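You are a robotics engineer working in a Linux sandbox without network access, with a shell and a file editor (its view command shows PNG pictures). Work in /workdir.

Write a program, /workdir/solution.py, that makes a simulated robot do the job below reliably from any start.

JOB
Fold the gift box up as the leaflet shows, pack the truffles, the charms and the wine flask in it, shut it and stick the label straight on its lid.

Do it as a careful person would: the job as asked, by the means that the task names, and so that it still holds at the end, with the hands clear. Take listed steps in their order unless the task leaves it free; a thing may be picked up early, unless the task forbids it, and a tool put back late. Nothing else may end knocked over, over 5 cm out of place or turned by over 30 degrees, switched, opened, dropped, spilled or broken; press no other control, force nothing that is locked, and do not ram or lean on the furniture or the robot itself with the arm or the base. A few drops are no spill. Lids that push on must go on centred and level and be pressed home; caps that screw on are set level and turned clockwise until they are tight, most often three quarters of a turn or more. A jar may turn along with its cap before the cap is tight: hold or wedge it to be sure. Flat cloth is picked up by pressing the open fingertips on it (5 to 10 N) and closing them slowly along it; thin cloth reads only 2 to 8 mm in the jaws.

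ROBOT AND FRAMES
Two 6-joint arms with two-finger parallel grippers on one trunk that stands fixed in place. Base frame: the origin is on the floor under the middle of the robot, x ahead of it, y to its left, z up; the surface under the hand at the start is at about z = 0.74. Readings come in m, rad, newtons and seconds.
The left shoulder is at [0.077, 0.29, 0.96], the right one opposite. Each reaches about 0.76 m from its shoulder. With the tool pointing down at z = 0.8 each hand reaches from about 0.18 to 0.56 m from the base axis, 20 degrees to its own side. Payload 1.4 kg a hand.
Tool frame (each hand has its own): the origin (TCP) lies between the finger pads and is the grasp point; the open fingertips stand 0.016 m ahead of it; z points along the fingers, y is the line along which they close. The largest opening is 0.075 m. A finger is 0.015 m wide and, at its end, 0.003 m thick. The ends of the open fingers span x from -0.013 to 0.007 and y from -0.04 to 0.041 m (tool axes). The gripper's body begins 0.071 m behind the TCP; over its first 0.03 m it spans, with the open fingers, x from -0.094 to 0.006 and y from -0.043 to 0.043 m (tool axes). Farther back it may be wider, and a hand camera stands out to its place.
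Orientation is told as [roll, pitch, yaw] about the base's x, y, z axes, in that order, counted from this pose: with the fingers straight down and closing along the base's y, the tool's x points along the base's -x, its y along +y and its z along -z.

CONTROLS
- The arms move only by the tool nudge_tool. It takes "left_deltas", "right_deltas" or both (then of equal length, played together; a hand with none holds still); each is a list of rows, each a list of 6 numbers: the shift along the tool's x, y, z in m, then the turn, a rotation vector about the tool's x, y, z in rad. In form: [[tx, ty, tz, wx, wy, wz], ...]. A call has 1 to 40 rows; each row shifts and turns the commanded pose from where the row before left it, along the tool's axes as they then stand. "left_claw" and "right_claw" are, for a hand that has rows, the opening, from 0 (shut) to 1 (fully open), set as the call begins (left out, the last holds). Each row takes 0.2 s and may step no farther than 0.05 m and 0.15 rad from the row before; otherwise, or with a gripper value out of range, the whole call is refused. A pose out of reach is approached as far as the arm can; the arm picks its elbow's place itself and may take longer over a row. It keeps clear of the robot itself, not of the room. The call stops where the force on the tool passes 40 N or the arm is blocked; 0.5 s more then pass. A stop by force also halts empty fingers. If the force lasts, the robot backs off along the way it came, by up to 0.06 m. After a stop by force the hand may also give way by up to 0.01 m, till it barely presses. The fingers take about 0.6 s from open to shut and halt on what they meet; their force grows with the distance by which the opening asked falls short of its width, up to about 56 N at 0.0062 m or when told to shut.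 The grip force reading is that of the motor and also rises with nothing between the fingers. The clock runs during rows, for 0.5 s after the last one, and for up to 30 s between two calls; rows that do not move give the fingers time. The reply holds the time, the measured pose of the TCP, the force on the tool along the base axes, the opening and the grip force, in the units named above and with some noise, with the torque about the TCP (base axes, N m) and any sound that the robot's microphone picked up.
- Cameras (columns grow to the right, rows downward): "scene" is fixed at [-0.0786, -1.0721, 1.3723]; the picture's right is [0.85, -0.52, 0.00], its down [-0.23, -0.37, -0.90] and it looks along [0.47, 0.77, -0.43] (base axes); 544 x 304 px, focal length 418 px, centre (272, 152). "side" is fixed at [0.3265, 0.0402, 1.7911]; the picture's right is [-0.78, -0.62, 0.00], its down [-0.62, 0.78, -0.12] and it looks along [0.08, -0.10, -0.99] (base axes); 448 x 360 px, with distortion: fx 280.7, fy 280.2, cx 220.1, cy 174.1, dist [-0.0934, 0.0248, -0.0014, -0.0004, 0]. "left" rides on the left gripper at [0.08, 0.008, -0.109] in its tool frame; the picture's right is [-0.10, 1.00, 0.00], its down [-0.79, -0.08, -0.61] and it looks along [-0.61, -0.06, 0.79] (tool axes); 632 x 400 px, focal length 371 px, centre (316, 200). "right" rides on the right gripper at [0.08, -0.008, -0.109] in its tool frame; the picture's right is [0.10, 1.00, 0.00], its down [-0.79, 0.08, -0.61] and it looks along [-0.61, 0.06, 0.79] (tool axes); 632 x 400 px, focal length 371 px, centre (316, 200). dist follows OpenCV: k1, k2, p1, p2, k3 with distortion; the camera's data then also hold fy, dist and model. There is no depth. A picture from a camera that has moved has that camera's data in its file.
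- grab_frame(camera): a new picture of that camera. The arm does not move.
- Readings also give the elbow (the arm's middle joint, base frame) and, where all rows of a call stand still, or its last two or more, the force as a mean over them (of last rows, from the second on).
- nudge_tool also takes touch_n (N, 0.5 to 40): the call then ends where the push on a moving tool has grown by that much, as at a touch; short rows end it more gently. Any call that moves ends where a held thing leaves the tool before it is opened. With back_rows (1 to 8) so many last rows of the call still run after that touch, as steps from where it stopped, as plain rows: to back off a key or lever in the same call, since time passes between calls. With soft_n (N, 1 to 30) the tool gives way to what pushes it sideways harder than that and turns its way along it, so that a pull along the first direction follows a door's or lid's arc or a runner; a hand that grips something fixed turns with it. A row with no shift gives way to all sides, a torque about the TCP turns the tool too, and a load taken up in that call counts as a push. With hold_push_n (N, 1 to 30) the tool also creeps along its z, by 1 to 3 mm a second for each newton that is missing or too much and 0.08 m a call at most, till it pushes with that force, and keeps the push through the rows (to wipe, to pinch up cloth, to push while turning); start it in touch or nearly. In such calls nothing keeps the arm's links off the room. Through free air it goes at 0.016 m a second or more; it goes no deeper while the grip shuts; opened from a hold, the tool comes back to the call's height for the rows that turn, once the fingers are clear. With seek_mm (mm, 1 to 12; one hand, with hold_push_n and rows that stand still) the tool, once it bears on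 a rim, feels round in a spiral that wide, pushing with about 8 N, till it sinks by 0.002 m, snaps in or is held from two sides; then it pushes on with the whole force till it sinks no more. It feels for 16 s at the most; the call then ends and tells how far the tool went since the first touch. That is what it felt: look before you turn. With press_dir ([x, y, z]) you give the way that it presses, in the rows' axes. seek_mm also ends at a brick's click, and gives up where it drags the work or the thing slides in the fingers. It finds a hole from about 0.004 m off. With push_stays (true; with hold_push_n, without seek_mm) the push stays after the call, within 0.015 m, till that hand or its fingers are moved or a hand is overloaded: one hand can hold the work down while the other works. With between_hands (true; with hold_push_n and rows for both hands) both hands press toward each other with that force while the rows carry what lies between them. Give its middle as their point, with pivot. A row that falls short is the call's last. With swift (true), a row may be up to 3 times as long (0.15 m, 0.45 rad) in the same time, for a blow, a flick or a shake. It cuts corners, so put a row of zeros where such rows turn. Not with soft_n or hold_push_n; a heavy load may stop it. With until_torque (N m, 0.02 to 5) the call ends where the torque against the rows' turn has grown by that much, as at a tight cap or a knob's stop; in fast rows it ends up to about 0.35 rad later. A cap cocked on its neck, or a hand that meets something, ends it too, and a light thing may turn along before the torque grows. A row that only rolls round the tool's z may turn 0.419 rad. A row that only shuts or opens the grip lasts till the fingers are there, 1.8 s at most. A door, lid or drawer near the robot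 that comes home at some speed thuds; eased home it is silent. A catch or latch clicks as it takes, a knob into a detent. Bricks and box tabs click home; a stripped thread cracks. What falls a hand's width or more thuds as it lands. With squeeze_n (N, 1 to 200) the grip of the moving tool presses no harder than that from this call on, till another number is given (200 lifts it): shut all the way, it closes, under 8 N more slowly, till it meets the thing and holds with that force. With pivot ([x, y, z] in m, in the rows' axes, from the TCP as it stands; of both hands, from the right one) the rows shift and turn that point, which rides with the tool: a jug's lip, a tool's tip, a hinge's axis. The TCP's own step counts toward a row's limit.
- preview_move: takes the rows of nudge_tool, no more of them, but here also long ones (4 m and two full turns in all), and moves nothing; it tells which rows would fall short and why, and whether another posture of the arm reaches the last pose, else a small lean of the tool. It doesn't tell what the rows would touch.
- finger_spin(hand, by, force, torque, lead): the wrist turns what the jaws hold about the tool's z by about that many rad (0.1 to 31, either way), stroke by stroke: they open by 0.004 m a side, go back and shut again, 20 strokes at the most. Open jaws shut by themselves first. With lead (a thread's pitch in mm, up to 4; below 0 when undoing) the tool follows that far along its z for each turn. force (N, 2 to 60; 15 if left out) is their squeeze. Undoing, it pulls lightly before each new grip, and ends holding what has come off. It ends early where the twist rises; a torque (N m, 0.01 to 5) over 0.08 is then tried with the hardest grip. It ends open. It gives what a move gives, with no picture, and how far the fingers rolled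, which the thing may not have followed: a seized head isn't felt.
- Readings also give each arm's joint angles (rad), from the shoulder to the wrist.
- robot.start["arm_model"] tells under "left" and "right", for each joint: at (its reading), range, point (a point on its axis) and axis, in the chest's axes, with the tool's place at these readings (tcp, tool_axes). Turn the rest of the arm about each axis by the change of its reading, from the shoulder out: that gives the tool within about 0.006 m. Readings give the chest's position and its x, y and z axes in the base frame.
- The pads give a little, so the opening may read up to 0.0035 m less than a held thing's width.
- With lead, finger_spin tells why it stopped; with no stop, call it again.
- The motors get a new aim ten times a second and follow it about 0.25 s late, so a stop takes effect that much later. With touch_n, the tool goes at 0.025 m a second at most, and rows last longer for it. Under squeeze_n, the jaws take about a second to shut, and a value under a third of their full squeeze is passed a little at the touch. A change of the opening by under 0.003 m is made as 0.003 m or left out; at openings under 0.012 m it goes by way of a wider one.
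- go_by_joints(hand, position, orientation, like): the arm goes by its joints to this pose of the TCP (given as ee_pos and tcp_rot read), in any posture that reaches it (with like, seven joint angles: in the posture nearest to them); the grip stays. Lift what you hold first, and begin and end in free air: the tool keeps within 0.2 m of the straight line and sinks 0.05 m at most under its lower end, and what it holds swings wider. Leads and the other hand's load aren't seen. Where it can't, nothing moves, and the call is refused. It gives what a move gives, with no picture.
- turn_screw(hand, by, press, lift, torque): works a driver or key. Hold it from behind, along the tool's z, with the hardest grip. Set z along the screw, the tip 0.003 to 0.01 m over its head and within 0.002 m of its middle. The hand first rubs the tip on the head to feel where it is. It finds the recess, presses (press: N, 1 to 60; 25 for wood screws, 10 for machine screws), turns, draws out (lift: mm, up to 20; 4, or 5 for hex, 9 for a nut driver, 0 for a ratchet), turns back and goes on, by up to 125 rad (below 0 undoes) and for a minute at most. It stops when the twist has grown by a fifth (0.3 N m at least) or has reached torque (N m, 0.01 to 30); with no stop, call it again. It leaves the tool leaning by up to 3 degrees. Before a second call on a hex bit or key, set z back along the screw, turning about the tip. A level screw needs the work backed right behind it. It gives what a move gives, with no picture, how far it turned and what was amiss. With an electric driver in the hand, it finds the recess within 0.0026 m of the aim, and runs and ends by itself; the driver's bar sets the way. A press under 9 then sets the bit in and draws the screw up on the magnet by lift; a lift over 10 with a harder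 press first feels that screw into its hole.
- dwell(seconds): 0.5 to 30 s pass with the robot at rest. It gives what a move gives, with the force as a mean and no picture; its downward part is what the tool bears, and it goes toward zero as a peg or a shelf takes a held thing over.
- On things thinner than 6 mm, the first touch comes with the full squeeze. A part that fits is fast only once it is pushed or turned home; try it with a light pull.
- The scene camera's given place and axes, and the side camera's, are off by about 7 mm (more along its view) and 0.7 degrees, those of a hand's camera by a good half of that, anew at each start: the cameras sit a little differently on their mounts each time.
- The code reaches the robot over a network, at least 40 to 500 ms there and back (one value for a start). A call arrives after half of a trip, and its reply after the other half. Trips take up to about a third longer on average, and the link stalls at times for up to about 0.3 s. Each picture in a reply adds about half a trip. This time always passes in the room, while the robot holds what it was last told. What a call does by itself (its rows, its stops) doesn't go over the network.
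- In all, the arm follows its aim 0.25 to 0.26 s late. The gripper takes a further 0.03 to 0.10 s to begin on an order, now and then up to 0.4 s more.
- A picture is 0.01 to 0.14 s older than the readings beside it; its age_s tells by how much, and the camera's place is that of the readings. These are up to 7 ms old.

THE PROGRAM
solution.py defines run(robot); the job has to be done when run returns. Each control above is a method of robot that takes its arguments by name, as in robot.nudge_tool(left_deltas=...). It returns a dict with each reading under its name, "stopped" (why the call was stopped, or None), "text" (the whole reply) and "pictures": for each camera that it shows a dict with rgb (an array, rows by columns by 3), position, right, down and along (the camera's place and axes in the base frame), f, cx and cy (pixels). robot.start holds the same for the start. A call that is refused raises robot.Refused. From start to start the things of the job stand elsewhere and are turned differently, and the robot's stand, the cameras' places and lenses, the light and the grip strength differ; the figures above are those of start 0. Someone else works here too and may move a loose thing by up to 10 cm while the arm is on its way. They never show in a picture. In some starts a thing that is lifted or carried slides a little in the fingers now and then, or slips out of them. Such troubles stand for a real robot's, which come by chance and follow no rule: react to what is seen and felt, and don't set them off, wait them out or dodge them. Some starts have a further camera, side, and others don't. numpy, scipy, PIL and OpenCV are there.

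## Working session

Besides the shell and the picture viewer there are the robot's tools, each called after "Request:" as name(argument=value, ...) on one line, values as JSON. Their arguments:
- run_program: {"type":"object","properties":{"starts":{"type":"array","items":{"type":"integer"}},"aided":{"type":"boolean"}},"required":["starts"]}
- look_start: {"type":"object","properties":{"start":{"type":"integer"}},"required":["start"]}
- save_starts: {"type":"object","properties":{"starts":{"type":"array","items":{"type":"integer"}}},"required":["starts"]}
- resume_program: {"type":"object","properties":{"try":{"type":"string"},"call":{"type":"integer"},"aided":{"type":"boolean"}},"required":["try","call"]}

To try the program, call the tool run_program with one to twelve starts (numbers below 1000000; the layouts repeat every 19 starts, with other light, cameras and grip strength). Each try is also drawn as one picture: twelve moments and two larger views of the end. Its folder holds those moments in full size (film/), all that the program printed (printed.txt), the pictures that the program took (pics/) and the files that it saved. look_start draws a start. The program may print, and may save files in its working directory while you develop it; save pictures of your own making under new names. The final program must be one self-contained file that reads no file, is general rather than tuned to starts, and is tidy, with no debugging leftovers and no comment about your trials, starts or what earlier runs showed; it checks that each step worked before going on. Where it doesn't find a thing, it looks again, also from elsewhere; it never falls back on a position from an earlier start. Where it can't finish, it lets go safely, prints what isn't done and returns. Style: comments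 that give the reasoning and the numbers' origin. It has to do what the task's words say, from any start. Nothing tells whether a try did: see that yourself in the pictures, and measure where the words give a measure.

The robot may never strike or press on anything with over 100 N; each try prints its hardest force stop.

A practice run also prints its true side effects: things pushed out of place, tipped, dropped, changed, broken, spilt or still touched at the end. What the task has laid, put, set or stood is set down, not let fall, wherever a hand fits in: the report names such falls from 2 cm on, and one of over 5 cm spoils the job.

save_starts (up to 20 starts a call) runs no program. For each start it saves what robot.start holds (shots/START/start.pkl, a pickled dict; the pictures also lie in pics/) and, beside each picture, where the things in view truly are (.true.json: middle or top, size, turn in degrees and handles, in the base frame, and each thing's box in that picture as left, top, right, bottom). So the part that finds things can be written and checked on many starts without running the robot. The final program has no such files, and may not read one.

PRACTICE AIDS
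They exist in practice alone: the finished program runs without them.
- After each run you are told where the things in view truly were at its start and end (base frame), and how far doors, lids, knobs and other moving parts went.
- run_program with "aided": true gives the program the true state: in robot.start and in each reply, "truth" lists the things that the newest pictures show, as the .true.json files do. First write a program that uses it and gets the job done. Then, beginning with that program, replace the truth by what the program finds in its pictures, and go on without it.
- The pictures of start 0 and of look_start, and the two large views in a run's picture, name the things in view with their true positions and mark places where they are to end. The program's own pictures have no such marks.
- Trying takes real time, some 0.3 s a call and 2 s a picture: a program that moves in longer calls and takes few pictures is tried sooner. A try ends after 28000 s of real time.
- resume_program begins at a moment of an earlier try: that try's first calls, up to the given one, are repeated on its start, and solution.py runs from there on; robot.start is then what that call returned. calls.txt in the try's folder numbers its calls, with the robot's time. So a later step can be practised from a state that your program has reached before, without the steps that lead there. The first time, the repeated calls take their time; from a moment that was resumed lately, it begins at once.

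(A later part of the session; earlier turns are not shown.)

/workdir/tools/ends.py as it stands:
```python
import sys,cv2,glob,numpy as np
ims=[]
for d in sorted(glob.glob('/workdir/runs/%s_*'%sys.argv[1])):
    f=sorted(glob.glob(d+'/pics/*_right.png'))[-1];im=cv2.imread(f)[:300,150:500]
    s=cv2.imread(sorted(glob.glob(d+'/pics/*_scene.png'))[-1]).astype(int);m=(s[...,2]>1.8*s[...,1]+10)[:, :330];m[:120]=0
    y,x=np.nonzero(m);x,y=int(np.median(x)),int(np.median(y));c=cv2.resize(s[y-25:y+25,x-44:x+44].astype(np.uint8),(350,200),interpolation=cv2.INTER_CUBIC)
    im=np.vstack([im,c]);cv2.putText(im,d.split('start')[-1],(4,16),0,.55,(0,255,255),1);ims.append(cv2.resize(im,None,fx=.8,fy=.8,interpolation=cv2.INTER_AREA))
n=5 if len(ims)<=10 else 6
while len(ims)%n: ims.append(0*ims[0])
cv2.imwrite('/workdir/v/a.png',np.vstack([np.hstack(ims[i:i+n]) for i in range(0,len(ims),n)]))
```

```bash
cd /workdir && cat src/f_pack.py
```

```text
# ---------------------------------------------------------------- packing, shutting, labelling

LID_TOP = 71.5
LABEL_PLACE = pose(None, (-1, -18, LID_TOP))     # on the leaflet it lies right of the lid's middle
LABEL_ON_FEEDER = pose(None, (-43, 0, 75))      # it overhangs toward the robot
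# Leaning toward its shoulder, the left hand reaches the box farther from the tray.
LEAN = expm([np.radians(-12), 0, 0])
PACKING = LEAN @ attitude(-90)
# The way from the tray into the box leads round the lid's wing, and high over the wall.
PACK_ROUTE = [Way(PACKING, p, step=30)
              for p in ((10, 215, 130), (-25, 165, 130), (-15, 60, 130), (-3, 0, 130))]


def on_tuck(lid, tuck):
    """The motions of the tuck flap and of the lid, from their flat places."""
    poses = panel_poses({"back": 89, "lid": lid, "tuck": tuck})
    return poses["tuck"], poses["lid"]


def label_ways(R):
    """The outermost of the waypoints by which the label is peeled off or laid on."""
    return [Way(R, p) for p in ((-66, 0, 40), (-52, 0, 0), (-22, 0, 0), (10, 0, 90))]


class Job(Folder):
    """Packs, shuts and labels the folded box."""

    def __init__(self, robot):
        super().__init__(robot)
        self.goods = make_goods()
        self.label = Thing.block((80, 70), white, (0, 0.2))
        self.stack = 3.0                # height of the floor, or of the goods on it

    # ------------------------------------------------------------ the goods

    def item_grip(self, item):
        """The frame in which to take one of the goods, either way round, and the grip in it."""
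        first = 180 * (abs(yaw_of(item.frame)) > 90)
        for turn, lean in itertools.product((0, 180), (0, 6, 12, 18, 25, -6, -12)):
            # Leaning across the item, the jaws turn it square to them as they shut.
            grip = Way(attitude(-90, -lean * cosd(turn)), (0, 0, 8), step=10)
            frame = item.frame @ pose(turn_z(first + turn))
            ways = [grip.but((0, 0, z), R=R) for z in (0, 100) for R in (grip.R, LEAN @ grip.R)]
            if self.arm[LEFT].reaches(ways, frame):
                return frame, grip
        raise Trouble("it is out of reach")

    def shows(self, view, item, span=24, turn=6, least=0.33):
        """Whether one of the goods is in the view close to its frame, which is then set."""
        for mark in item.marks:
            mark.frame = item.frame
            stands_out = mark.search([view], span, turn, 2, 2)
            on_edge = mark.fit([view], (8, 6), reaches=(6, 4, 3))
            outlined = mark.edges(view, 4)[4].sum() / len(mark.rim["body"])
            if stands_out * on_edge > least and outlined > 0.45:
                item.frame = mark.frame
                return True
        return False

    def find_neck(self, view, flask):
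        """The flask's label looks the same either way round; the gilt neck tells which way it lies."""
        neck = Thing({"neck": flask.panels["neck"]}, amber, (14, 14))

        def contrast(frame):
            neck.frame = frame
            return neck.search([view], 3, 0, 3)

        about_label = pose(turn_z(180), 2 * flask.marks[0].outline["body"].mean(0))
        flask.frame = max(flask.frame, flask.frame @ about_label, key=contrast)

    def spot_item(self, item, span, turn):
        """Whether the left camera shows one of the goods within `span` of its frame."""
        view, start, beyond = self.glance(LEFT), item.frame, self.tray.frame[1, 3] + 160
        view.hide(self.box.hulls() + [corners((0, 200), (-900, 900), (TABLE_Z, 850)),
                                      corners((0, 900), (beyond, 900), [TABLE_Z])], 5)
        for _ in range(4 if span > 100 else 1):
            item.frame = start
            item.search([view], span, turn, 6, 10, 0.7)
            if self.shows(view, item):
                if "neck" in item.panels:
                    self.find_neck(view, item)
                return True
            view.hide(item.hulls(), 0)      # that was something else of the same colour
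        return False

    def find_item(self, item):
        """Finds one of the goods, on the tray or off it, and ends with the open hand over it."""
        tray, yaw = self.tray.frame[:3, 3], (yaw_of(self.tray.frame) + 90) % 180 - 90
        between = (tray + self.box.frame[:3, 3]) / 2
        for centre, turn in ((tray, yaw - 90), (tray - (0, 40, 0), yaw - 80), (between, -90),
                             (tray, -10), (tray + (110, 0, 0), -10)):
            self.aim(LEFT, attitude(turn), centre, 350, 0)
            item.frame = planar(*centre[:2], 0)
            if not self.spot_item(item, 222, 180):
                continue
            # The second look comes as late as it can, in case someone has moved the thing.
            for height in (95, 50):
                X, Y, _ = apply(inv(self.tray.frame), item.frame[:3, 3])
                item.frame[2, 3] = TABLE_Z - 4.5 * (abs(X) > 135 or abs(Y) > 75)
                frame, grip = self.item_grip(item)
                self.settle(LEFT, grip.but((0, 0.35 * height, height), step=40), frame, OPENING)
                if not self.spot_item(item, 18, 10):
                    break
            else:
                return self.item_grip(item)
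        raise Trouble("it isn't found")

    def straddle(self, item, frame, grip):
        """Lowers the open jaws round one of the goods. Gives False if they had to make room first.

        A finger that comes down on a neighbour stops 16 mm over the tray, and its torque tells
        which one it is. The thing is then drawn away from that side by its top.
        """
        arm = self.arm[LEFT]
        self.go(LEFT, [grip.but((0, 0, 28), step=20), grip.but((0, 0, 4), rest=2)], 68, frame)
        T, push = inv(frame) @ arm.true(), arm.felt[2]
        if push < 10 or apply(T, lowest(T[:3, :3], arm.width))[2] + FLEX * push < 14:
            return True
        away = np.sign(arm.moment @ frame[:3, 1]) * np.array([1, 0, 0])
        above = Way(grip.R, (0, 0, item.heights[1] + 12), lowest(grip.R), step=10)
        pressing = above.but((0, 0, -12), force=(0, 0, -6), step=4, rest=2)
        drawn = pressing.but(14 * away, force=4 * away + (0, 0, -6), step=3, rest=2)
        self.go(LEFT, [grip.but((0, 0, 35), step=10)], frame=frame)
        self.go(LEFT, [above.but(rest=4), pressing, drawn, drawn.but(force=(0, 0, -2)),
                       above.but(14 * away, step=5), above.but((0, 0, 70), step=20)], 0, frame)
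        return False

    def check_grip(self):
        if not 38 < self.arm[LEFT].width < 56:      # the goods are 46 to 50 mm wide
            raise Trouble("it isn't in the jaws")

    def lies_in_box(self, item, turned, Y):
        """It is dim in there, so less contrast has to do. A second look gets round a glare."""
        for spot in ((-13, 35, 115), (-22, 10, 125)):
            self.settle(LEFT, Way(PACKING, spot, step=20), self.box.frame, OPENING)
            item.frame = self.box.frame @ pose(turn_z(turned), (0, Y, self.stack - 5))
            view = self.glance(LEFT)
            if self.shows(view, item, least=0.2) or self.shows(view, item, 36, 30, 0.2):
                return True
        return False

    def put_back(self, route, frame, grip):
        """Takes the hand back along the route, and what it may still hold to where that lay."""
        way = self.arm[LEFT].way
        self.go(LEFT, [way.but((0, 0, max(0, TABLE_Z + 110 - way.p[2])), step=15)], frame=BASE)
        behind = [w for w in route[::-1] if w.p[1] > apply(inv(self.box.frame), way.p)[1]]
        if behind:
            self.go(LEFT, behind)
        if self.arm[LEFT].width > 20:
            lifted, low = grip.but((0, 0, 95), step=25), grip.but((0, 0, 3), step=5)
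            self.go(LEFT, [lifted, grip.but((0, 0, 30), step=20), low], frame=frame)
            self.go(LEFT, [low.but(rest=3), lifted], OPENING, frame)
        self.go(LEFT, route[:-3] + route[-3:-2], OPENING, squeeze_n=200)

    def pack_item(self, name, Y):
        """Lays one of the goods on those that are in the box, lengthwise, with its middle at Y."""
        item = self.goods[name]
        self.look(LEFT, {"lid": 3})
        for _ in range(3):
            frame, grip = self.find_item(item)
            grip = grip.but(R=LEAN @ grip.R)
            if self.straddle(item, frame, grip):
                break
        else:
            raise Trouble("there is no room for the fingers")
        turned = yaw_of(inv(frame) @ item.frame)
        if "neck" in item.panels:       # it is gripped by its body, 11 mm off its middle
            Y -= 11 * cosd(turned)
        X, side, _ = apply(inv(self.box.frame), frame[:3, 3])
        route = ([Way(PACKING, (X, 215, 120), step=30)] if X > 10 and side < 215 else []) + PACK_ROUTE
        laid = Way(PACKING, (0, Y, self.stack + 2.5), step=4)
        above = laid.but((-4, 0, 98 - self.stack), step=25)
        self.go(LEFT, [grip.but(rest=5)], 0, frame, squeeze_n=30)
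        try:
            self.check_grip()
            self.go(LEFT, [grip.but((0, 0, 12), step=6), grip.but((0, 0, 95), step=25)], frame=frame)
            self.check_grip()
            self.go(LEFT, route[:-3] + [route[-3].but(rest=3)])
            self.check_grip()
            if self.has_moved([self.view(None)]):
                raise Trouble("the box has been moved")
            self.go(LEFT, [route[-2], above.but(rest=3)])
            set_down = self.arm[LEFT].width > 20        # else it has slipped out, maybe into the box
            if set_down:
                self.go(LEFT, [laid.but((0, 0, 10), step=20), laid.but(force=(0, 0, -3), rest=1)])
                self.go(LEFT, [laid.but(rest=3), above.but((4, 0, 0), step=20)], 57, squeeze_n=200)
        except Trouble:
            self.put_back(route, frame, grip)
            raise
        inside = self.lies_in_box(item, turned, Y)
        self.go(LEFT, route[-2:-4:-1], squeeze_n=200)
        # What was set down between the walls is inside, seen or not, unless the box has been moved.
        if not inside and (not set_down or self.has_moved([self.view(None)])):
            raise Trouble("it isn't in the box")
        self.stack += item.heights[1] - 4

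    def pack(self):
        def work(job):
            job.let_go(LEFT)
            job.go(LEFT, PACK_ROUTE + [PACK_ROUTE[-1].but((0, 0, -125))])

        # Turned to the left, the upright lid is out of the way of the left wrist. Its wing
        # stands 145 mm out, and over the tray the gripper's body reaches 95 mm toward it.
        self.carry(LEFT, (358, min(0, self.tray.frame[1, 3] - 300), 27), work, 5)
        self.let_go(LEFT)
        self.go(LEFT, [Way(wall_grip(LEFT).R, (-62, 90, 105)), Way(attitude(-90), (-62, 130, 105))])
        # The first lies to the left, as the fingers widen to the right; the others leave room
        # for a finger beside the left wall.
        for name, Y in zip(self.goods, (5, 0, 2)):
            self.attempt("packing the " + name, None, self.pack_item, name, Y, tries=4)

    # ------------------------------------------------------------ the lid

    def fold_wing(self, s):
        """Bends the wing right over: if it rested under 85 degrees, it would land on the wall."""
        wing, lid = ("wing", s), self.box.angles["lid"]
        lever = 46 - 3 * self.retries       # of 61; nearer in, the lid's crease would give first

        def at(angle, yaw, lean_x, lean_y, push=0.0, gap=4):
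            # The push first swings the lid forward and in the end back, wherever it stood. The
            # finger has to allow for 12 degrees on the left, and for 5 on the right.
            swung = np.interp(angle, (45, 150), (8.5 + 3.5 * s, -9))
            angles = {"back": 89, "lid": lid + (swung - lid) * min(push / 3, 1), wing: angle}
            p, normal = on_panel(wing, angles, 188, (82 + lever) * s, gap)
            R = attitude(yaw * s, lean_x, lean_y * s)
            # Slowly, or the wrist's lag would swing the fingertip off the wing's end.
            return Way(R, p, force=push * 48 / lever * normal, step=3)

        beside, behind = at(0, 10, -9, 45, gap=16), at(0, 10, -3, 45, gap=16)
        self.go(s, [beside.but((-20, 75 * s, 20), step=40), beside.but((0, 45 * s, 12), step=20),
                    behind.but(step=9, rest=3)], 0)
        self.go(s, [at(0, 10, -3, 45, 1), at(30, 25, -8, 43, 3), at(60, 42, -15, 40, 3),
                    at(90, 55, -24, 36, 3), at(120, 60, -32, 34, 3), at(148, 60, -38, 34, 3),
                    at(152, 60, -38, 34, 4.2)])
        self.wait(3)
        clear = at(85, 55, -24, 36, gap=14).but(step=6)
        self.go(s, [at(120, 60, -32, 34).but(step=6), clear, clear.but((-20, 60 * s, 20), step=20)])
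        # Past 60 degrees it stands red before red, and may be seen as less bent than it is.
        self.check(s, wing, 92, 76 - 11 * self.retries, {"lid": 4}, FACING)

    def fold_tuck(self):
        """Takes the tuck flap from the side and twists it, with the lid drawn back against that."""

        def pinch(lid, tuck, push=0.0):
            T, lid_pose = on_tuck(lid, tuck)
            z, x = np.array([-sind(68), -cosd(68), 0]), np.array([-cosd(68), sind(68), 0])
            return Way(T[:3, :3] @ np.c_[x, np.cross(z, x), z], apply(T, (265, 40, 1.5)),
                       force=-push * lid_pose[:3, 2], step=14)

        lid, tuck = self.box.angles.get("lid", 0), self.box.angles.get("tuck", 0)
        grip = pinch(lid - 2, tuck + 12)
        self.go(LEFT, [grip.but((-50, 90, -20), 50, step=40), grip.but(back=50), grip], 50)
        self.go(LEFT, [grip.but(rest=3)], 0)
        self.go(LEFT, [pinch(-42 * t, 12 + 82 * t, 4.5) for t in (0.33, 0.67, 1)])
        self.wait(1)
        self.go(LEFT, [pinch(-12, 48)])
        self.go(LEFT, [pinch(-12, 48).but(rest=2), pinch(-16, 48).but(back=52),
                       pinch(-16, 48).but((-50, 100, -30), 52, step=40)], 40)
        self.box.angles["lid"] = -12
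        self.check(LEFT, "tuck", 48, 30, {"lid": 6})

    def close_lid(self):
        """One finger keeps the tuck flap in past the front wall; the other brings the lid down."""

        def near(lid, tuck, width, push=0.0, gap=0.0, tilt=0):
            T, R = on_tuck(lid, tuck)[0], expm([0, np.radians(tilt), 0]) @ attitude(-90, 0, 22)
            return Way(R, apply(T, (281.5, 25, -0.5 - gap)), (5.5, -width / 2, 16), push * T[:3, 2], 10)

        def far(lid, tilt, push=0.0, gap=0.0):
            T, R = on_tuck(lid, 0)[1], expm([0, np.radians(tilt), 0]) @ attitude(-90, 0, 22)
            return Way(R, apply(T, (191, 25, -0.5 - gap)), (5.5, 31, 16), (0, 0, -push), 7)

        lid, tuck = self.box.angles["lid"], self.box.angles["tuck"]
        if lid < 55:
            above = near(lid, tuck, 55, gap=30)
            self.go(LEFT, [above.but((-30, 140, 20), step=40), above.but((0, 0, 18), step=40), above,
                           near(lid, tuck, 55, gap=8)], 55)
            self.go(LEFT, [near(max(lid, l), max(tuck, t), 55, push) for l, t, push in
                           ((-9, 55, 1), (-3, 70, 2), (2, 85, 3), (3, 100, 3.5), (3, 112, 3.5))])
            self.box.angles.update(lid=max(lid, 10), tuck=60)       # where they would spring back to
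            for turns in ((5, 15, 30, 45), (55, 62, 68)):
                self.go(LEFT, [near(max(lid, l), 116, 47, tilt=min(0, 31 - l))
                               .but(force=(-0.5, 0, -4.5), rest=2 * (l in (5, 45))) for l in turns], 47)
                if self.arm[LEFT].astray(13):
                    raise Trouble("the lid has caught on something")
        else:
            self.go(LEFT, [far(lid, -15, gap=70).but(step=40), far(lid, -15, gap=8)], 62)
        self.go(LEFT, [far(max(lid, l), tilt, push).but(rest=int(l == 72)) for l, tilt, push in
                       ((70, -15, 4), (72, 0, 5), (78, 3, 5), (84, 3, 6), (89, 3, 7), (91, 3, 10))], 62)
        self.wait(2)
        self.go(LEFT, [far(90, 3, gap=6), far(90, 3, gap=15), far(90, 3, gap=70).but(step=20)])
        self.box.angles.update({"tuck": 90, ("wing", LEFT): 90, ("wing", RIGHT): 90})
        self.check(LEFT, "lid", 90, 85)

    def shut(self):
        def work(job):
            job.look(RIGHT, {"lid": 3})
            job.attempt("folding a wing", RIGHT, job.fold_wing, RIGHT)
            job.take_front(RIGHT, front_grip(RIGHT, 42, 46, 48), 14)
            job.let_go(LEFT)
            job.go(LEFT, [Way(wall_grip(LEFT).R, (-62, 110, 110))])
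            job.look(LEFT, {"lid": 3})
            job.attempt("folding a wing", LEFT, job.fold_wing, LEFT)
            job.attempt("folding the tuck flap", LEFT, job.fold_tuck)
            job.let_go(RIGHT)
            job.park(RIGHT)
            job.look(LEFT, {"lid": 4, "tuck": 6})
            job.attempt("shutting the lid", LEFT, job.close_lid)

        def work_and_label(job):        # the shut box can't be gripped to move it again
            work(job)
            job.go(RIGHT, [way.within(LABEL_PLACE) for way in label_ways(R)])

        self.label.frame = self.feeder.frame @ LABEL_ON_FEEDER
        R = self.label_attitude(0.02)
        self.look(LEFT, {"lid": 3})
        self.go(LEFT, [Way(attitude(-90), (-62, 130, 105)), Way(wall_grip(LEFT).R, (-62, 90, 105))])
        self.take_wall(LEFT, 8, above=16)       # the fingertip stays over the truffles' end
        self.carry(LEFT, (345, 0, 8), work_and_label, 14)
        work(self)

    # ------------------------------------------------------------ the label

    def find_label(self):
        """Finds it on the feeder. The jaws stay as they are, in case they hold it after all."""
        for k in range(4):
            self.aim(RIGHT, attitude(0), apply(self.feeder.frame, (-20, 0, 75)), 250 + 40 * k, None)
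            view = self.view(RIGHT, screened=False)
            self.feeder.search([view, self.view(None, screened=False)], 110, 24)
            self.feeder.fit([view], (15, 8))
            self.label.frame = self.feeder.frame @ LABEL_ON_FEEDER
            self.label.search([view], 15, 16, 3, 4)
            if self.label.fit([view], (6, 4), reaches=(10, 6, 4, 3, 3)) > 0.6:
                return self.adopt(RIGHT, view)
        raise Trouble("the label isn't found")

    def label_attitude(self, box_weight):
        """The flattest attitude in which the right hand can take the label, and lay it."""
        best, frames = np.inf, (self.label.frame, self.box.frame @ LABEL_PLACE)
        for pitch, heading, roll in itertools.product((52, 58, 64), (0, 12, -12, 24, -24), (1, -1)):
            z, x = turn_z(heading)[:, 0], -roll * turn_z(heading)[:, 1]
            R = expm([0, np.radians(pitch), 0]) @ np.c_[x, np.cross(z, x), z]
            short = [self.arm[RIGHT].shortfall(label_ways(R), frame, 4, 36) for frame in frames]
            cost = short[0] + box_weight * short[1] + (pitch + abs(heading)) / 20
            if cost < best:
                best, choice = cost, R
        return choice

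    def peel_label(self, R):
        """Lifts the overhanging end with the lower finger, shuts on it, and peels the label off."""

        def lower(X, z, width):
            return Way(R, (X, 0, z), (0, -np.sign(R[2, 1]) * width / 2, 16), step=4)

        self.go(RIGHT, [Way(R, (-55, 0, 45), rest=SETTLE)], 72, self.label.frame)
        view = self.view(RIGHT, screened=False)
        # Where the feeder glares, only the overhanging third of the outline shows.
        if self.label.fit([view], (3, 2), reaches=(14, 10, 6, 4, 3, 3)) < 0.25:
            raise Trouble("the label has been moved")
        self.adopt(RIGHT, view)
        # The finger rises from well below: coming forward, it would shove the label along by its edge.
        frame, slope = self.label.frame, abs(R[0, 1] / R[2, 1])
        depth = min(15 * slope, 72 * abs(R[2, 1]) - 6)
        self.go(RIGHT, [lower(-50, -depth, 72).but(step=12), lower(-31, -depth, 72).but(step=6, rest=2),
                        lower(-31, 0, 72).but(rest=2)], frame=frame)
        # Shut on at once, the label would stand on edge between the pads. It bends where it leaves
        # the feeder, at X = -13: the pads have to end up in line with that bend, or above it.
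        for width, X, z in ((54, -24, 5), (36, -24, 7), (18, -23, 9)):
            self.go(RIGHT, [lower(X, z, width).but(rest=3), lower(X, z + 2, width - 18).but(rest=1)],
                    width, frame)
        self.go(RIGHT, [lower(-23, 11, 0).but(rest=4)], 0, frame)
        self.go(RIGHT, [Way(R, (z / 2 - 26, 0, z), step=4) for z in (18, 32, 48, 65, 90)], 0, frame)

    def aim_label(self, R):
        """Holds the label over the lid, and gives the frame in which to lay it.

        It may have slid in the jaws. The right camera sees it edge on, but the left one sees
        its far edge and the box together.
        """
        # It droops by 2 degrees, and 11 of its 80 mm are in the jaws.
        tip, pitch = np.array([-6, 0, 82]), expm([0, np.arctan(abs(R[0, 1] / R[2, 1])) + 0.04, 0])
        hanging = pose(pitch, tip + 29 * pitch[:, 0])
        self.go(RIGHT, [Way(R, (0, -100, 95), step=30).within(LABEL_PLACE)])
        for k in range(4):
            frame = self.box.frame @ LABEL_PLACE
            self.settle(RIGHT, Way(R, tip, step=20), frame)
            self.aim(LEFT, frame[:3, :3] @ attitude(-90 + 8 * k, 0, 25), apply(frame, (35, 40, 0)), 300)
            views = [self.view(LEFT), self.view(None)]
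            if self.has_moved(views):
                self.match(views, {}, True)
                continue
            self.match(views, {}, False)
            views[0].doubt, place = (0.5, 0.1), self.box.frame @ LABEL_PLACE
            self.label.frame = place @ hanging
            self.label.search(views[:1], 21, 0, 3)
            if self.label.fit(views[:1], (6, 4), reaches=(10, 6, 4, 3, 3)) > 0.55:
                seen = inv(place) @ self.label.frame
                beyond = apply(seen, (40, 0, 0))[0] - apply(hanging, (40, 0, 0))[0]
                return frame @ pose(turn_z(-0.7 * yaw_of(inv(hanging) @ seen)), (-beyond, 0, 0))
        self.park(LEFT)
        raise Trouble("it isn't in the jaws")

    def lay_label(self, R, frame):
        """Sets the far edge down first, and rolls the label on along the path of peeling.

        A left fingertip then holds it down, or it might stay stuck to the finger that is under it.
        """
        lower, lean = (0, -np.sign(R[2, 1]) * 7, 16), attitude(-60, 23, 35)     # away from that hand
        pin = Way(lean, (21, 0, LID_TOP + 14), lowest(lean), step=12)
        aside = pin.but((15, 50, 60), step=30)
        rolling = [Way(R, (0.53 * z - 35, 0, z), step=4, rest=1) for z in (50, 44, 34, 20, 10)]
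        self.go(RIGHT, [Way(R, (-8, 0, 68), step=6, rest=3)] + rolling, frame=frame)
        with contextlib.suppress(Trouble):      # if the other wrist bars it, the glue has to do
            self.go(LEFT, [aside, pin.but(rest=3)], 0)
            self.touch(LEFT, lean, pin.p[:2], LID_TOP, pin.point, 8)
        self.go(RIGHT, [Way(R, (-35, 0, 4), lower, step=3, rest=2), Way(R, (-60, 0, 6), lower, step=5),
                        Way(R, (-66, 0, 40), lower, step=12)], 14, frame)
        self.go(LEFT, [pin.but(step=5), aside])

    def press_label(self):
        """Dabs the label down all over; rubbing would drag the light box along."""
        R, frame = attitude(45, -15), inv(self.box.frame) @ self.label.frame
        self.go(RIGHT, [Way(R, (0, 0, 25), lowest(R)).within(frame)], 0)
        self.touch(RIGHT, frame[:3, :3] @ R, frame[:2, 3], LID_TOP, lowest(R), 8)
        for X, Y in itertools.product((0, 28, -32), (0, -24, 24)):
            above = Way(R, (X, Y, 12), lowest(R), step=14).within(frame)
            down = above.but((0, 0, -12), force=(0, 0, -7), step=4, rest=2)
            self.go(RIGHT, [above.but(rest=2), down, above.but(step=5, rest=1)])
        self.go(RIGHT, [Way(R, (-30, -30, 80), lowest(R)).within(frame)])

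    def label_on_lid(self):
        """Finds the label on the lid; gives its pose against the place where it belongs."""
        for k in range(3):
            views = self.look(RIGHT, spot=(0, 135 + 10 * k, 200, -90))
            views[0].doubt = (0.5, 0.1)
            place = self.label.frame = self.box.frame @ LABEL_PLACE
            self.label.search(views[:1], 30, 21, 3, 3)
            if self.label.fit(views[:1], (6, 4), reaches=(10, 6, 4, 3, 3)) > 0.6:
                return inv(place) @ self.label.frame
        raise Trouble("it isn't seen on the lid")

    def fetch_label(self, shift_at_box):
        self.find_label()
        R = self.label_attitude(1)
        self.peel_label(R)
        self.arm[RIGHT].correct(shift_at_box - self.arm[RIGHT].shift)
        return R, self.aim_label(R)

    def stick_label(self):
        self.park(LEFT)
        self.look(RIGHT)
        self.lay_label(*self.attempt("taking the label", None, self.fetch_label, self.arm[RIGHT].shift))
        self.park(LEFT)
        self.label_on_lid()
        self.press_label()
        off = self.label_on_lid()
        shifted, turned = np.linalg.norm(off[:2, 3]), abs(yaw_of(off))
        if shifted > 15 or turned > 6:      # more would strike the eye
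            raise Trouble("it lies %.0f mm and %.0f degrees off" % (shifted, turned))

    def prepare(self):
        self.calibrate()
        self.survey()

    def steps(self):
        return [("finding the things", self.prepare),
                ("raising the front and back walls", self.raise_walls),
                ("folding the ears in", self.fold_left_ears),
                ("folding the left side wall", self.fold_left_side),
                ("folding the right side wall", self.fold_right_side),
                ("packing the goods", self.pack),
                ("shutting the box", self.shut),
                ("sticking the label on", self.stick_label)]

    def stand_back(self):
        """Lets go of the box where it stands, and takes both hands away."""
        for s in NAME:
            try:
                self.withdraw(s)
                self.park(s)
            except (Trouble, self.robot.Refused):
                print("The %s hand could not be taken away." % NAME[s])
```

```bash
cd /workdir && awk '$2>700 && $2<850' runs/162_start290/calls.txt | awk '{printf "%s:%s:%s ", $1,$2,substr($4,1,5)}'; echo; ls runs/162_start290; ls runs/162_start290/pics/*.png | tail -48 | xargs -n1 basename | tr '\n' ' '; cat tools/sheet.py; head -c 600 runs/162_start290/pics/375_scene.json
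```

```text
269:702.2:nudge 270:704.4:nudge 271:706.8:nudge 272:710.8:nudge 273:714.4:nudge 274:716.8:nudge 275:719.7:nudge 276:720.1:grab_ 277:720.7:grab_ 278:725.1:nudge 279:725.5:grab_ 280:729.9:nudge 281:730.4:grab_ 282:733.6:nudge 283:734.0:grab_ 284:736.6:nudge 285:738.7:nudge 286:740.9:nudge 287:744.3:nudge 288:744.7:grab_ 289:748.0:nudge 290:750.5:nudge 291:753.1:nudge 292:756.2:nudge 293:756.6:grab_ 294:758.8:nudge 295:761.6:nudge 296:762.1:grab_ 297:762.7:grab_ 298:767.0:nudge 299:767.4:grab_ 300:772.5:nudge 301:772.9:grab_ 302:776.1:nudge 303:776.5:grab_ 304:779.2:nudge 305:781.4:nudge 306:783.6:nudge 307:786.4:nudge 308:788.5:nudge 309:789.8:nudge 310:791.7:nudge 311:793.9:nudge 312:796.2:nudge 313:799.3:nudge 314:799.8:grab_ 315:800.5:grab_ 316:804.8:nudge 317:805.2:grab_ 318:815.2:nudge 319:815.7:grab_ 320:824.1:nudge 321:824.5:grab_ 322:831.6:nudge 323:832.0:grab_ 324:835.2:nudge 325:835.7:grab_ 326:838.3:nudge 327:840.4:nudge 328:842.6:nudge 329:847.6:nudge 330:848.0:grab_ 331:849.6:nudge 
calls.txt
film
film.png
pics
printed.txt
solution.py
276_left.png 277_scene.png 279_left.png 281_left.png 283_left.png 288_scene.png 293_left.png 296_left.png 297_scene.png 299_left.png 301_left.png 303_left.png 311_left.png 312_scene.png 314_left.png 316_left.png 318_left.png 323_scene.png 328_left.png 331_left.png 332_scene.png 334_left.png 336_left.png 338_left.png 349_left.png 350_scene.png 352_left.png 354_left.png 356_left.png 358_left.png 360_left.png 366_scene.png 374_left.png 375_scene.png 377_left.png 378_scene.png 380_left.png 382_left.png 384_left.png 386_left.png 388_left.png 394_scene.png 402_left.png 403_scene.png 405_left.png 406_scene.png 408_left.png 409_scene.png import sys,cv2,glob,numpy as np
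run=sys.argv[1];ims=[]
for n in sys.argv[2:]:
    f=sorted(glob.glob('/workdir/runs/%s/pics/%s*.png'%(run,n)))[0];im=cv2.resize(cv2.imread(f),(474,300))
    cv2.putText(im,f.split('/')[-1][:-4],(4,16),0,.55,(0,255,255),1);ims.append(im)
while len(ims)%3: ims.append(0*ims[0])
cv2.imwrite('/workdir/v/a.png',np.vstack([np.hstack(ims[i:i+3]) for i in range(0,len(ims),3)]))
{"position": [0.0899, -1.0329, 1.1314], "right": [0.9357, -0.3528, 0.0], "down": [-0.1012, -0.2684, -0.958], "along": [0.338, 0.8964, -0.2869], "f": 417.6, "cx": 272.0, "cy": 152.0, "age_s": 0.104}
```

```bash
cd /workdir && python3 tools/sheet.py 162_start290 276 277 279 281 283 288 293 296 297 299 301 303 && cp v/a.png v/b.png && python3 tools/sheet.py 162_start290 311 312 314 316 318 323 328 331 332 334 336 338
```

```text
(no output)
```

View /workdir/v/b.png

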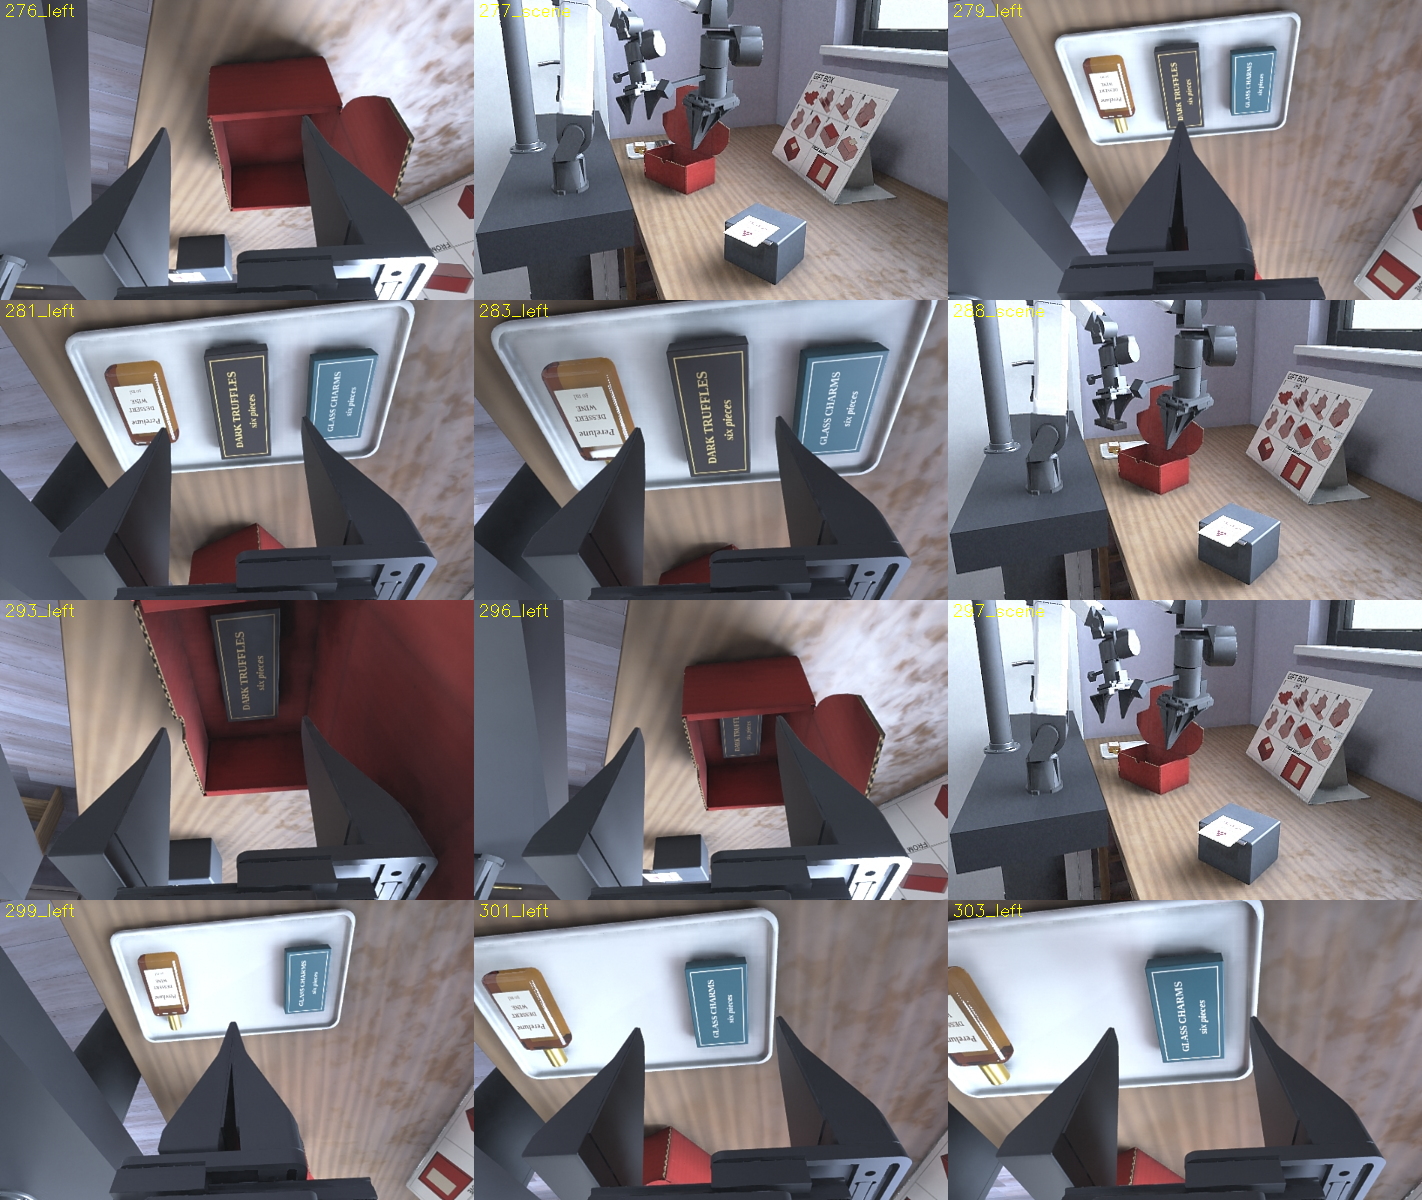

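View /workdir/v/a.png

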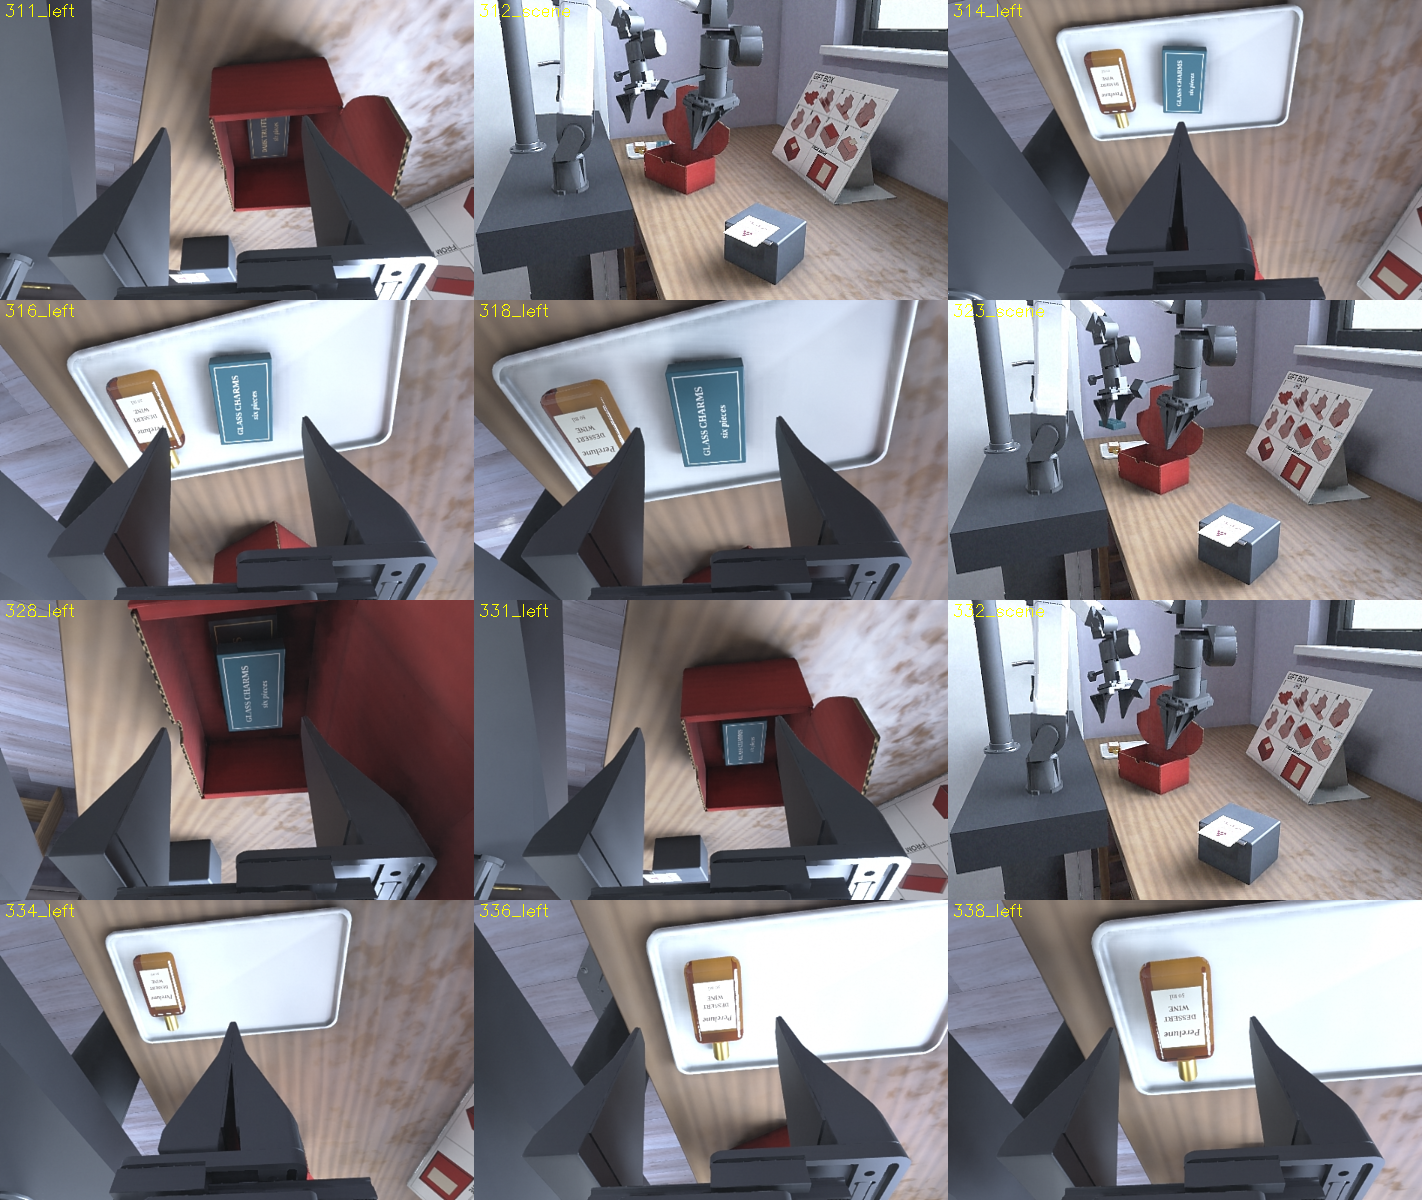

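```bash
cd /workdir && python3 tools/sheet.py 162_start290 349 350 352 354 356 358 360 366 374 375 377 378; ls runs/162_start290/film; sed -n '/def _send/,/^    def [a-z]/p' src/b_arm.py | head -5
```

```text
00_0s.png
01_48s.png
02_110s.png
03_174s.png
04_260s.png
05_363s.png
06_501s.png
07_615s.png
08_721s.png
09_843s.png
10_943s.png
11_957s.png
    def _send(self, poses, options):
        """Sends the poses in calls of at most 40 rows, and takes up a call that has ended early."""
        restarts, why, fell_short = 0, None, {}
        while any(poses.values()) and restarts < 10:
            poses = self._split({s: [self.arm[s].told] + p for s, p in poses.items()})
```

View /workdir/v/a.png

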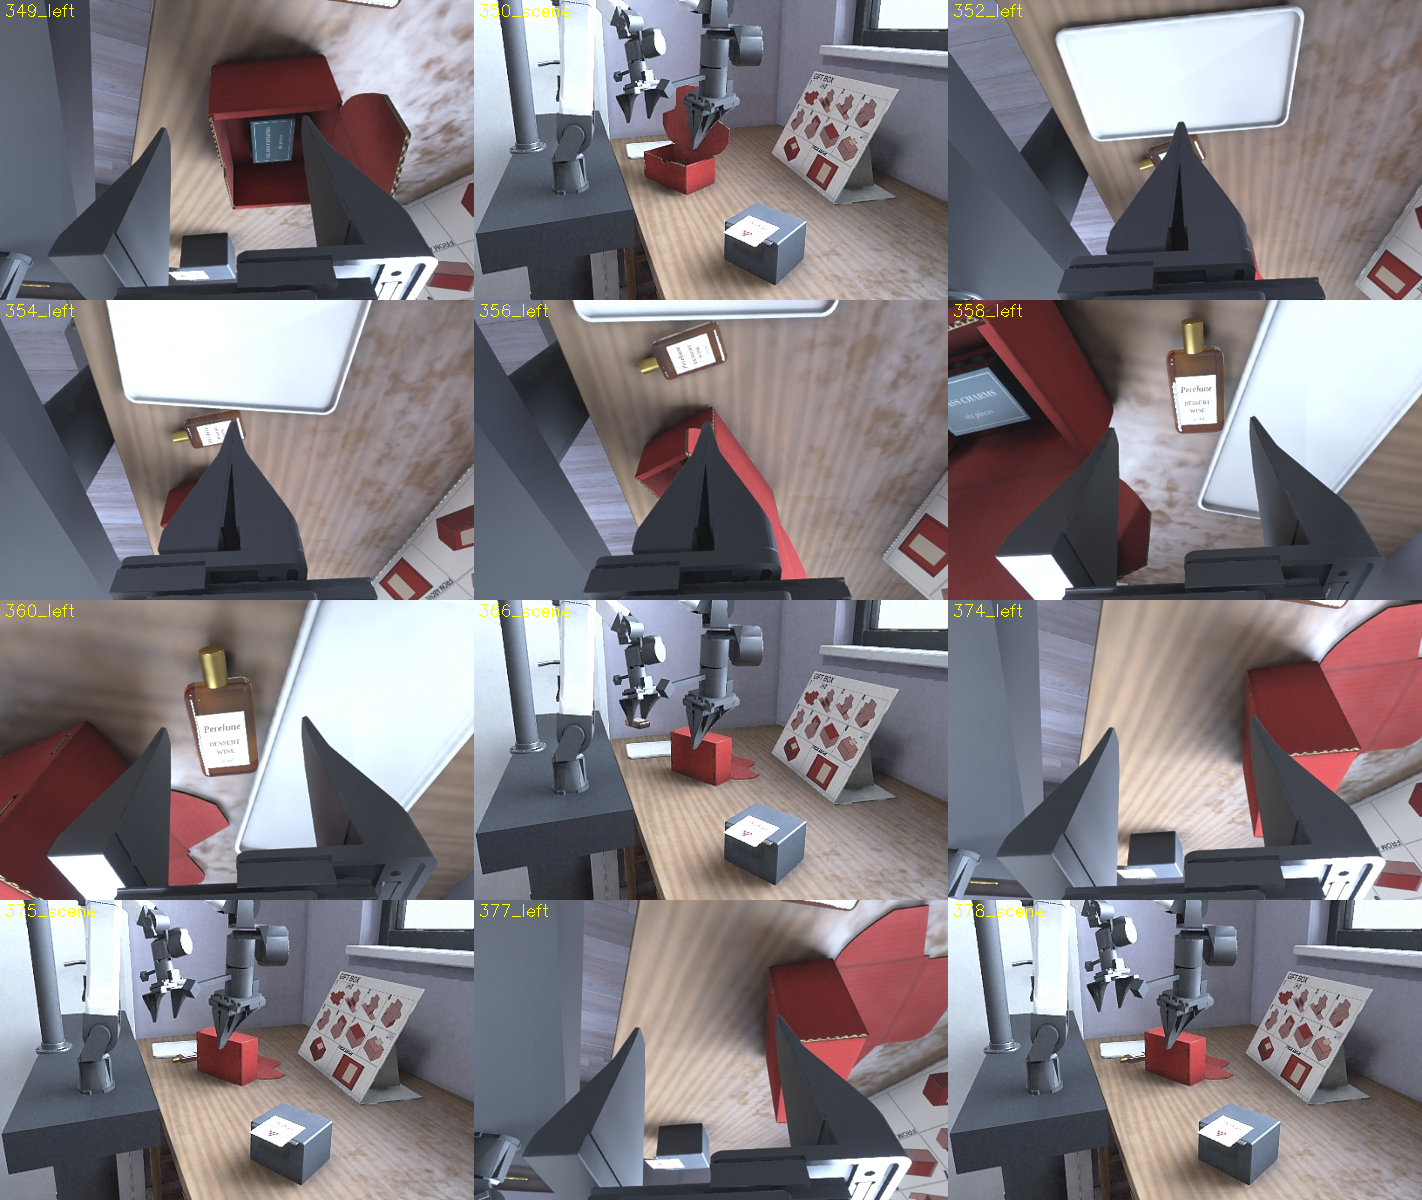

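```bash
cd /workdir && python3 tools/ends.py 162; grep -l "in the jaws" runs/1[0-9][0-9]_*/dbg.txt 2>/dev/null | xargs grep -h -H "in the jaws" | cut -c1-140 | tail -30; ls runs/1[0-9][0-9]_*/dbg.txt | wc -l
```

```text
runs/102_start20/dbg.txt:564 c242 pack_item truffles  TROUBLE it has slipped in the jaws | B=89 F=90 lbe~90 lfe=90 li=87 lo=90 lt=92 rbe~90 
runs/102_start20/dbg.txt:602 c262 pack_item truffles  TROUBLE it has slipped in the jaws | B=89 F=90 lbe~90 lfe=90 li=87 lo=90 lt=92 rbe~90 
runs/102_start20/dbg.txt:641 c282 pack_item truffles  TROUBLE it has slipped in the jaws | B=89 F=90 lbe~90 lfe=90 li=87 lo=90 lt=92 rbe~90 
runs/102_start20/dbg.txt:680 c302 pack_item truffles  TROUBLE it has slipped in the jaws | B=89 F=90 lbe~90 lfe=90 li=87 lo=90 lt=92 rbe~90 
runs/102_start20/dbg.txt:STOP packing the goods packing the truffles: it has slipped in the jaws
runs/142_start259/dbg.txt:610 c251 pack_item truffles  TROUBLE it isn't in the jaws | B~89 F=90 b=90 lbe=90 lfe=90 li=87 lo=90 lt=93 rbe~90 
runs/142_start259/dbg.txt:638 c265 pack_item truffles  TROUBLE it isn't in the jaws | B~89 F=90 b=90 lbe=90 lfe=90 li=87 lo=90 lt=93 rbe~90 
runs/142_start259/dbg.txt:665 c279 pack_item truffles  TROUBLE it isn't in the jaws | B~89 F=90 b=90 lbe=90 lfe=90 li=87 lo=90 lt=93 rbe~90 
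runs/142_start259/dbg.txt:694 c293 pack_item truffles  TROUBLE it isn't in the jaws | B~89 F=90 b=90 lbe=90 lfe=90 li=87 lo=90 lt=93 rbe~90 
runs/142_start259/dbg.txt:STOP packing the goods packing the truffles: it isn't in the jaws
runs/142_start260/dbg.txt:688 c291 pack_item wine flask  TROUBLE it isn't in the jaws | B=89 F=89 lbe=90 lfe=90 li=86 lo=90 lt=93 rbe~90 rfe
runs/144_start249/dbg.txt:595 c238 pack_item truffles  TROUBLE it isn't in the jaws | B~89 F=89 b=89 lbe=90 lfe=90 li=87 lo=90 lt=92 rbe~90 
runs/151_start276/dbg.txt:638 c248 pack_item truffles  TROUBLE it isn't in the jaws | B~89 F=89 b=90 lbe=90 lfe=90 li=86 lo=90 lt=93 rbe~90 
162
```

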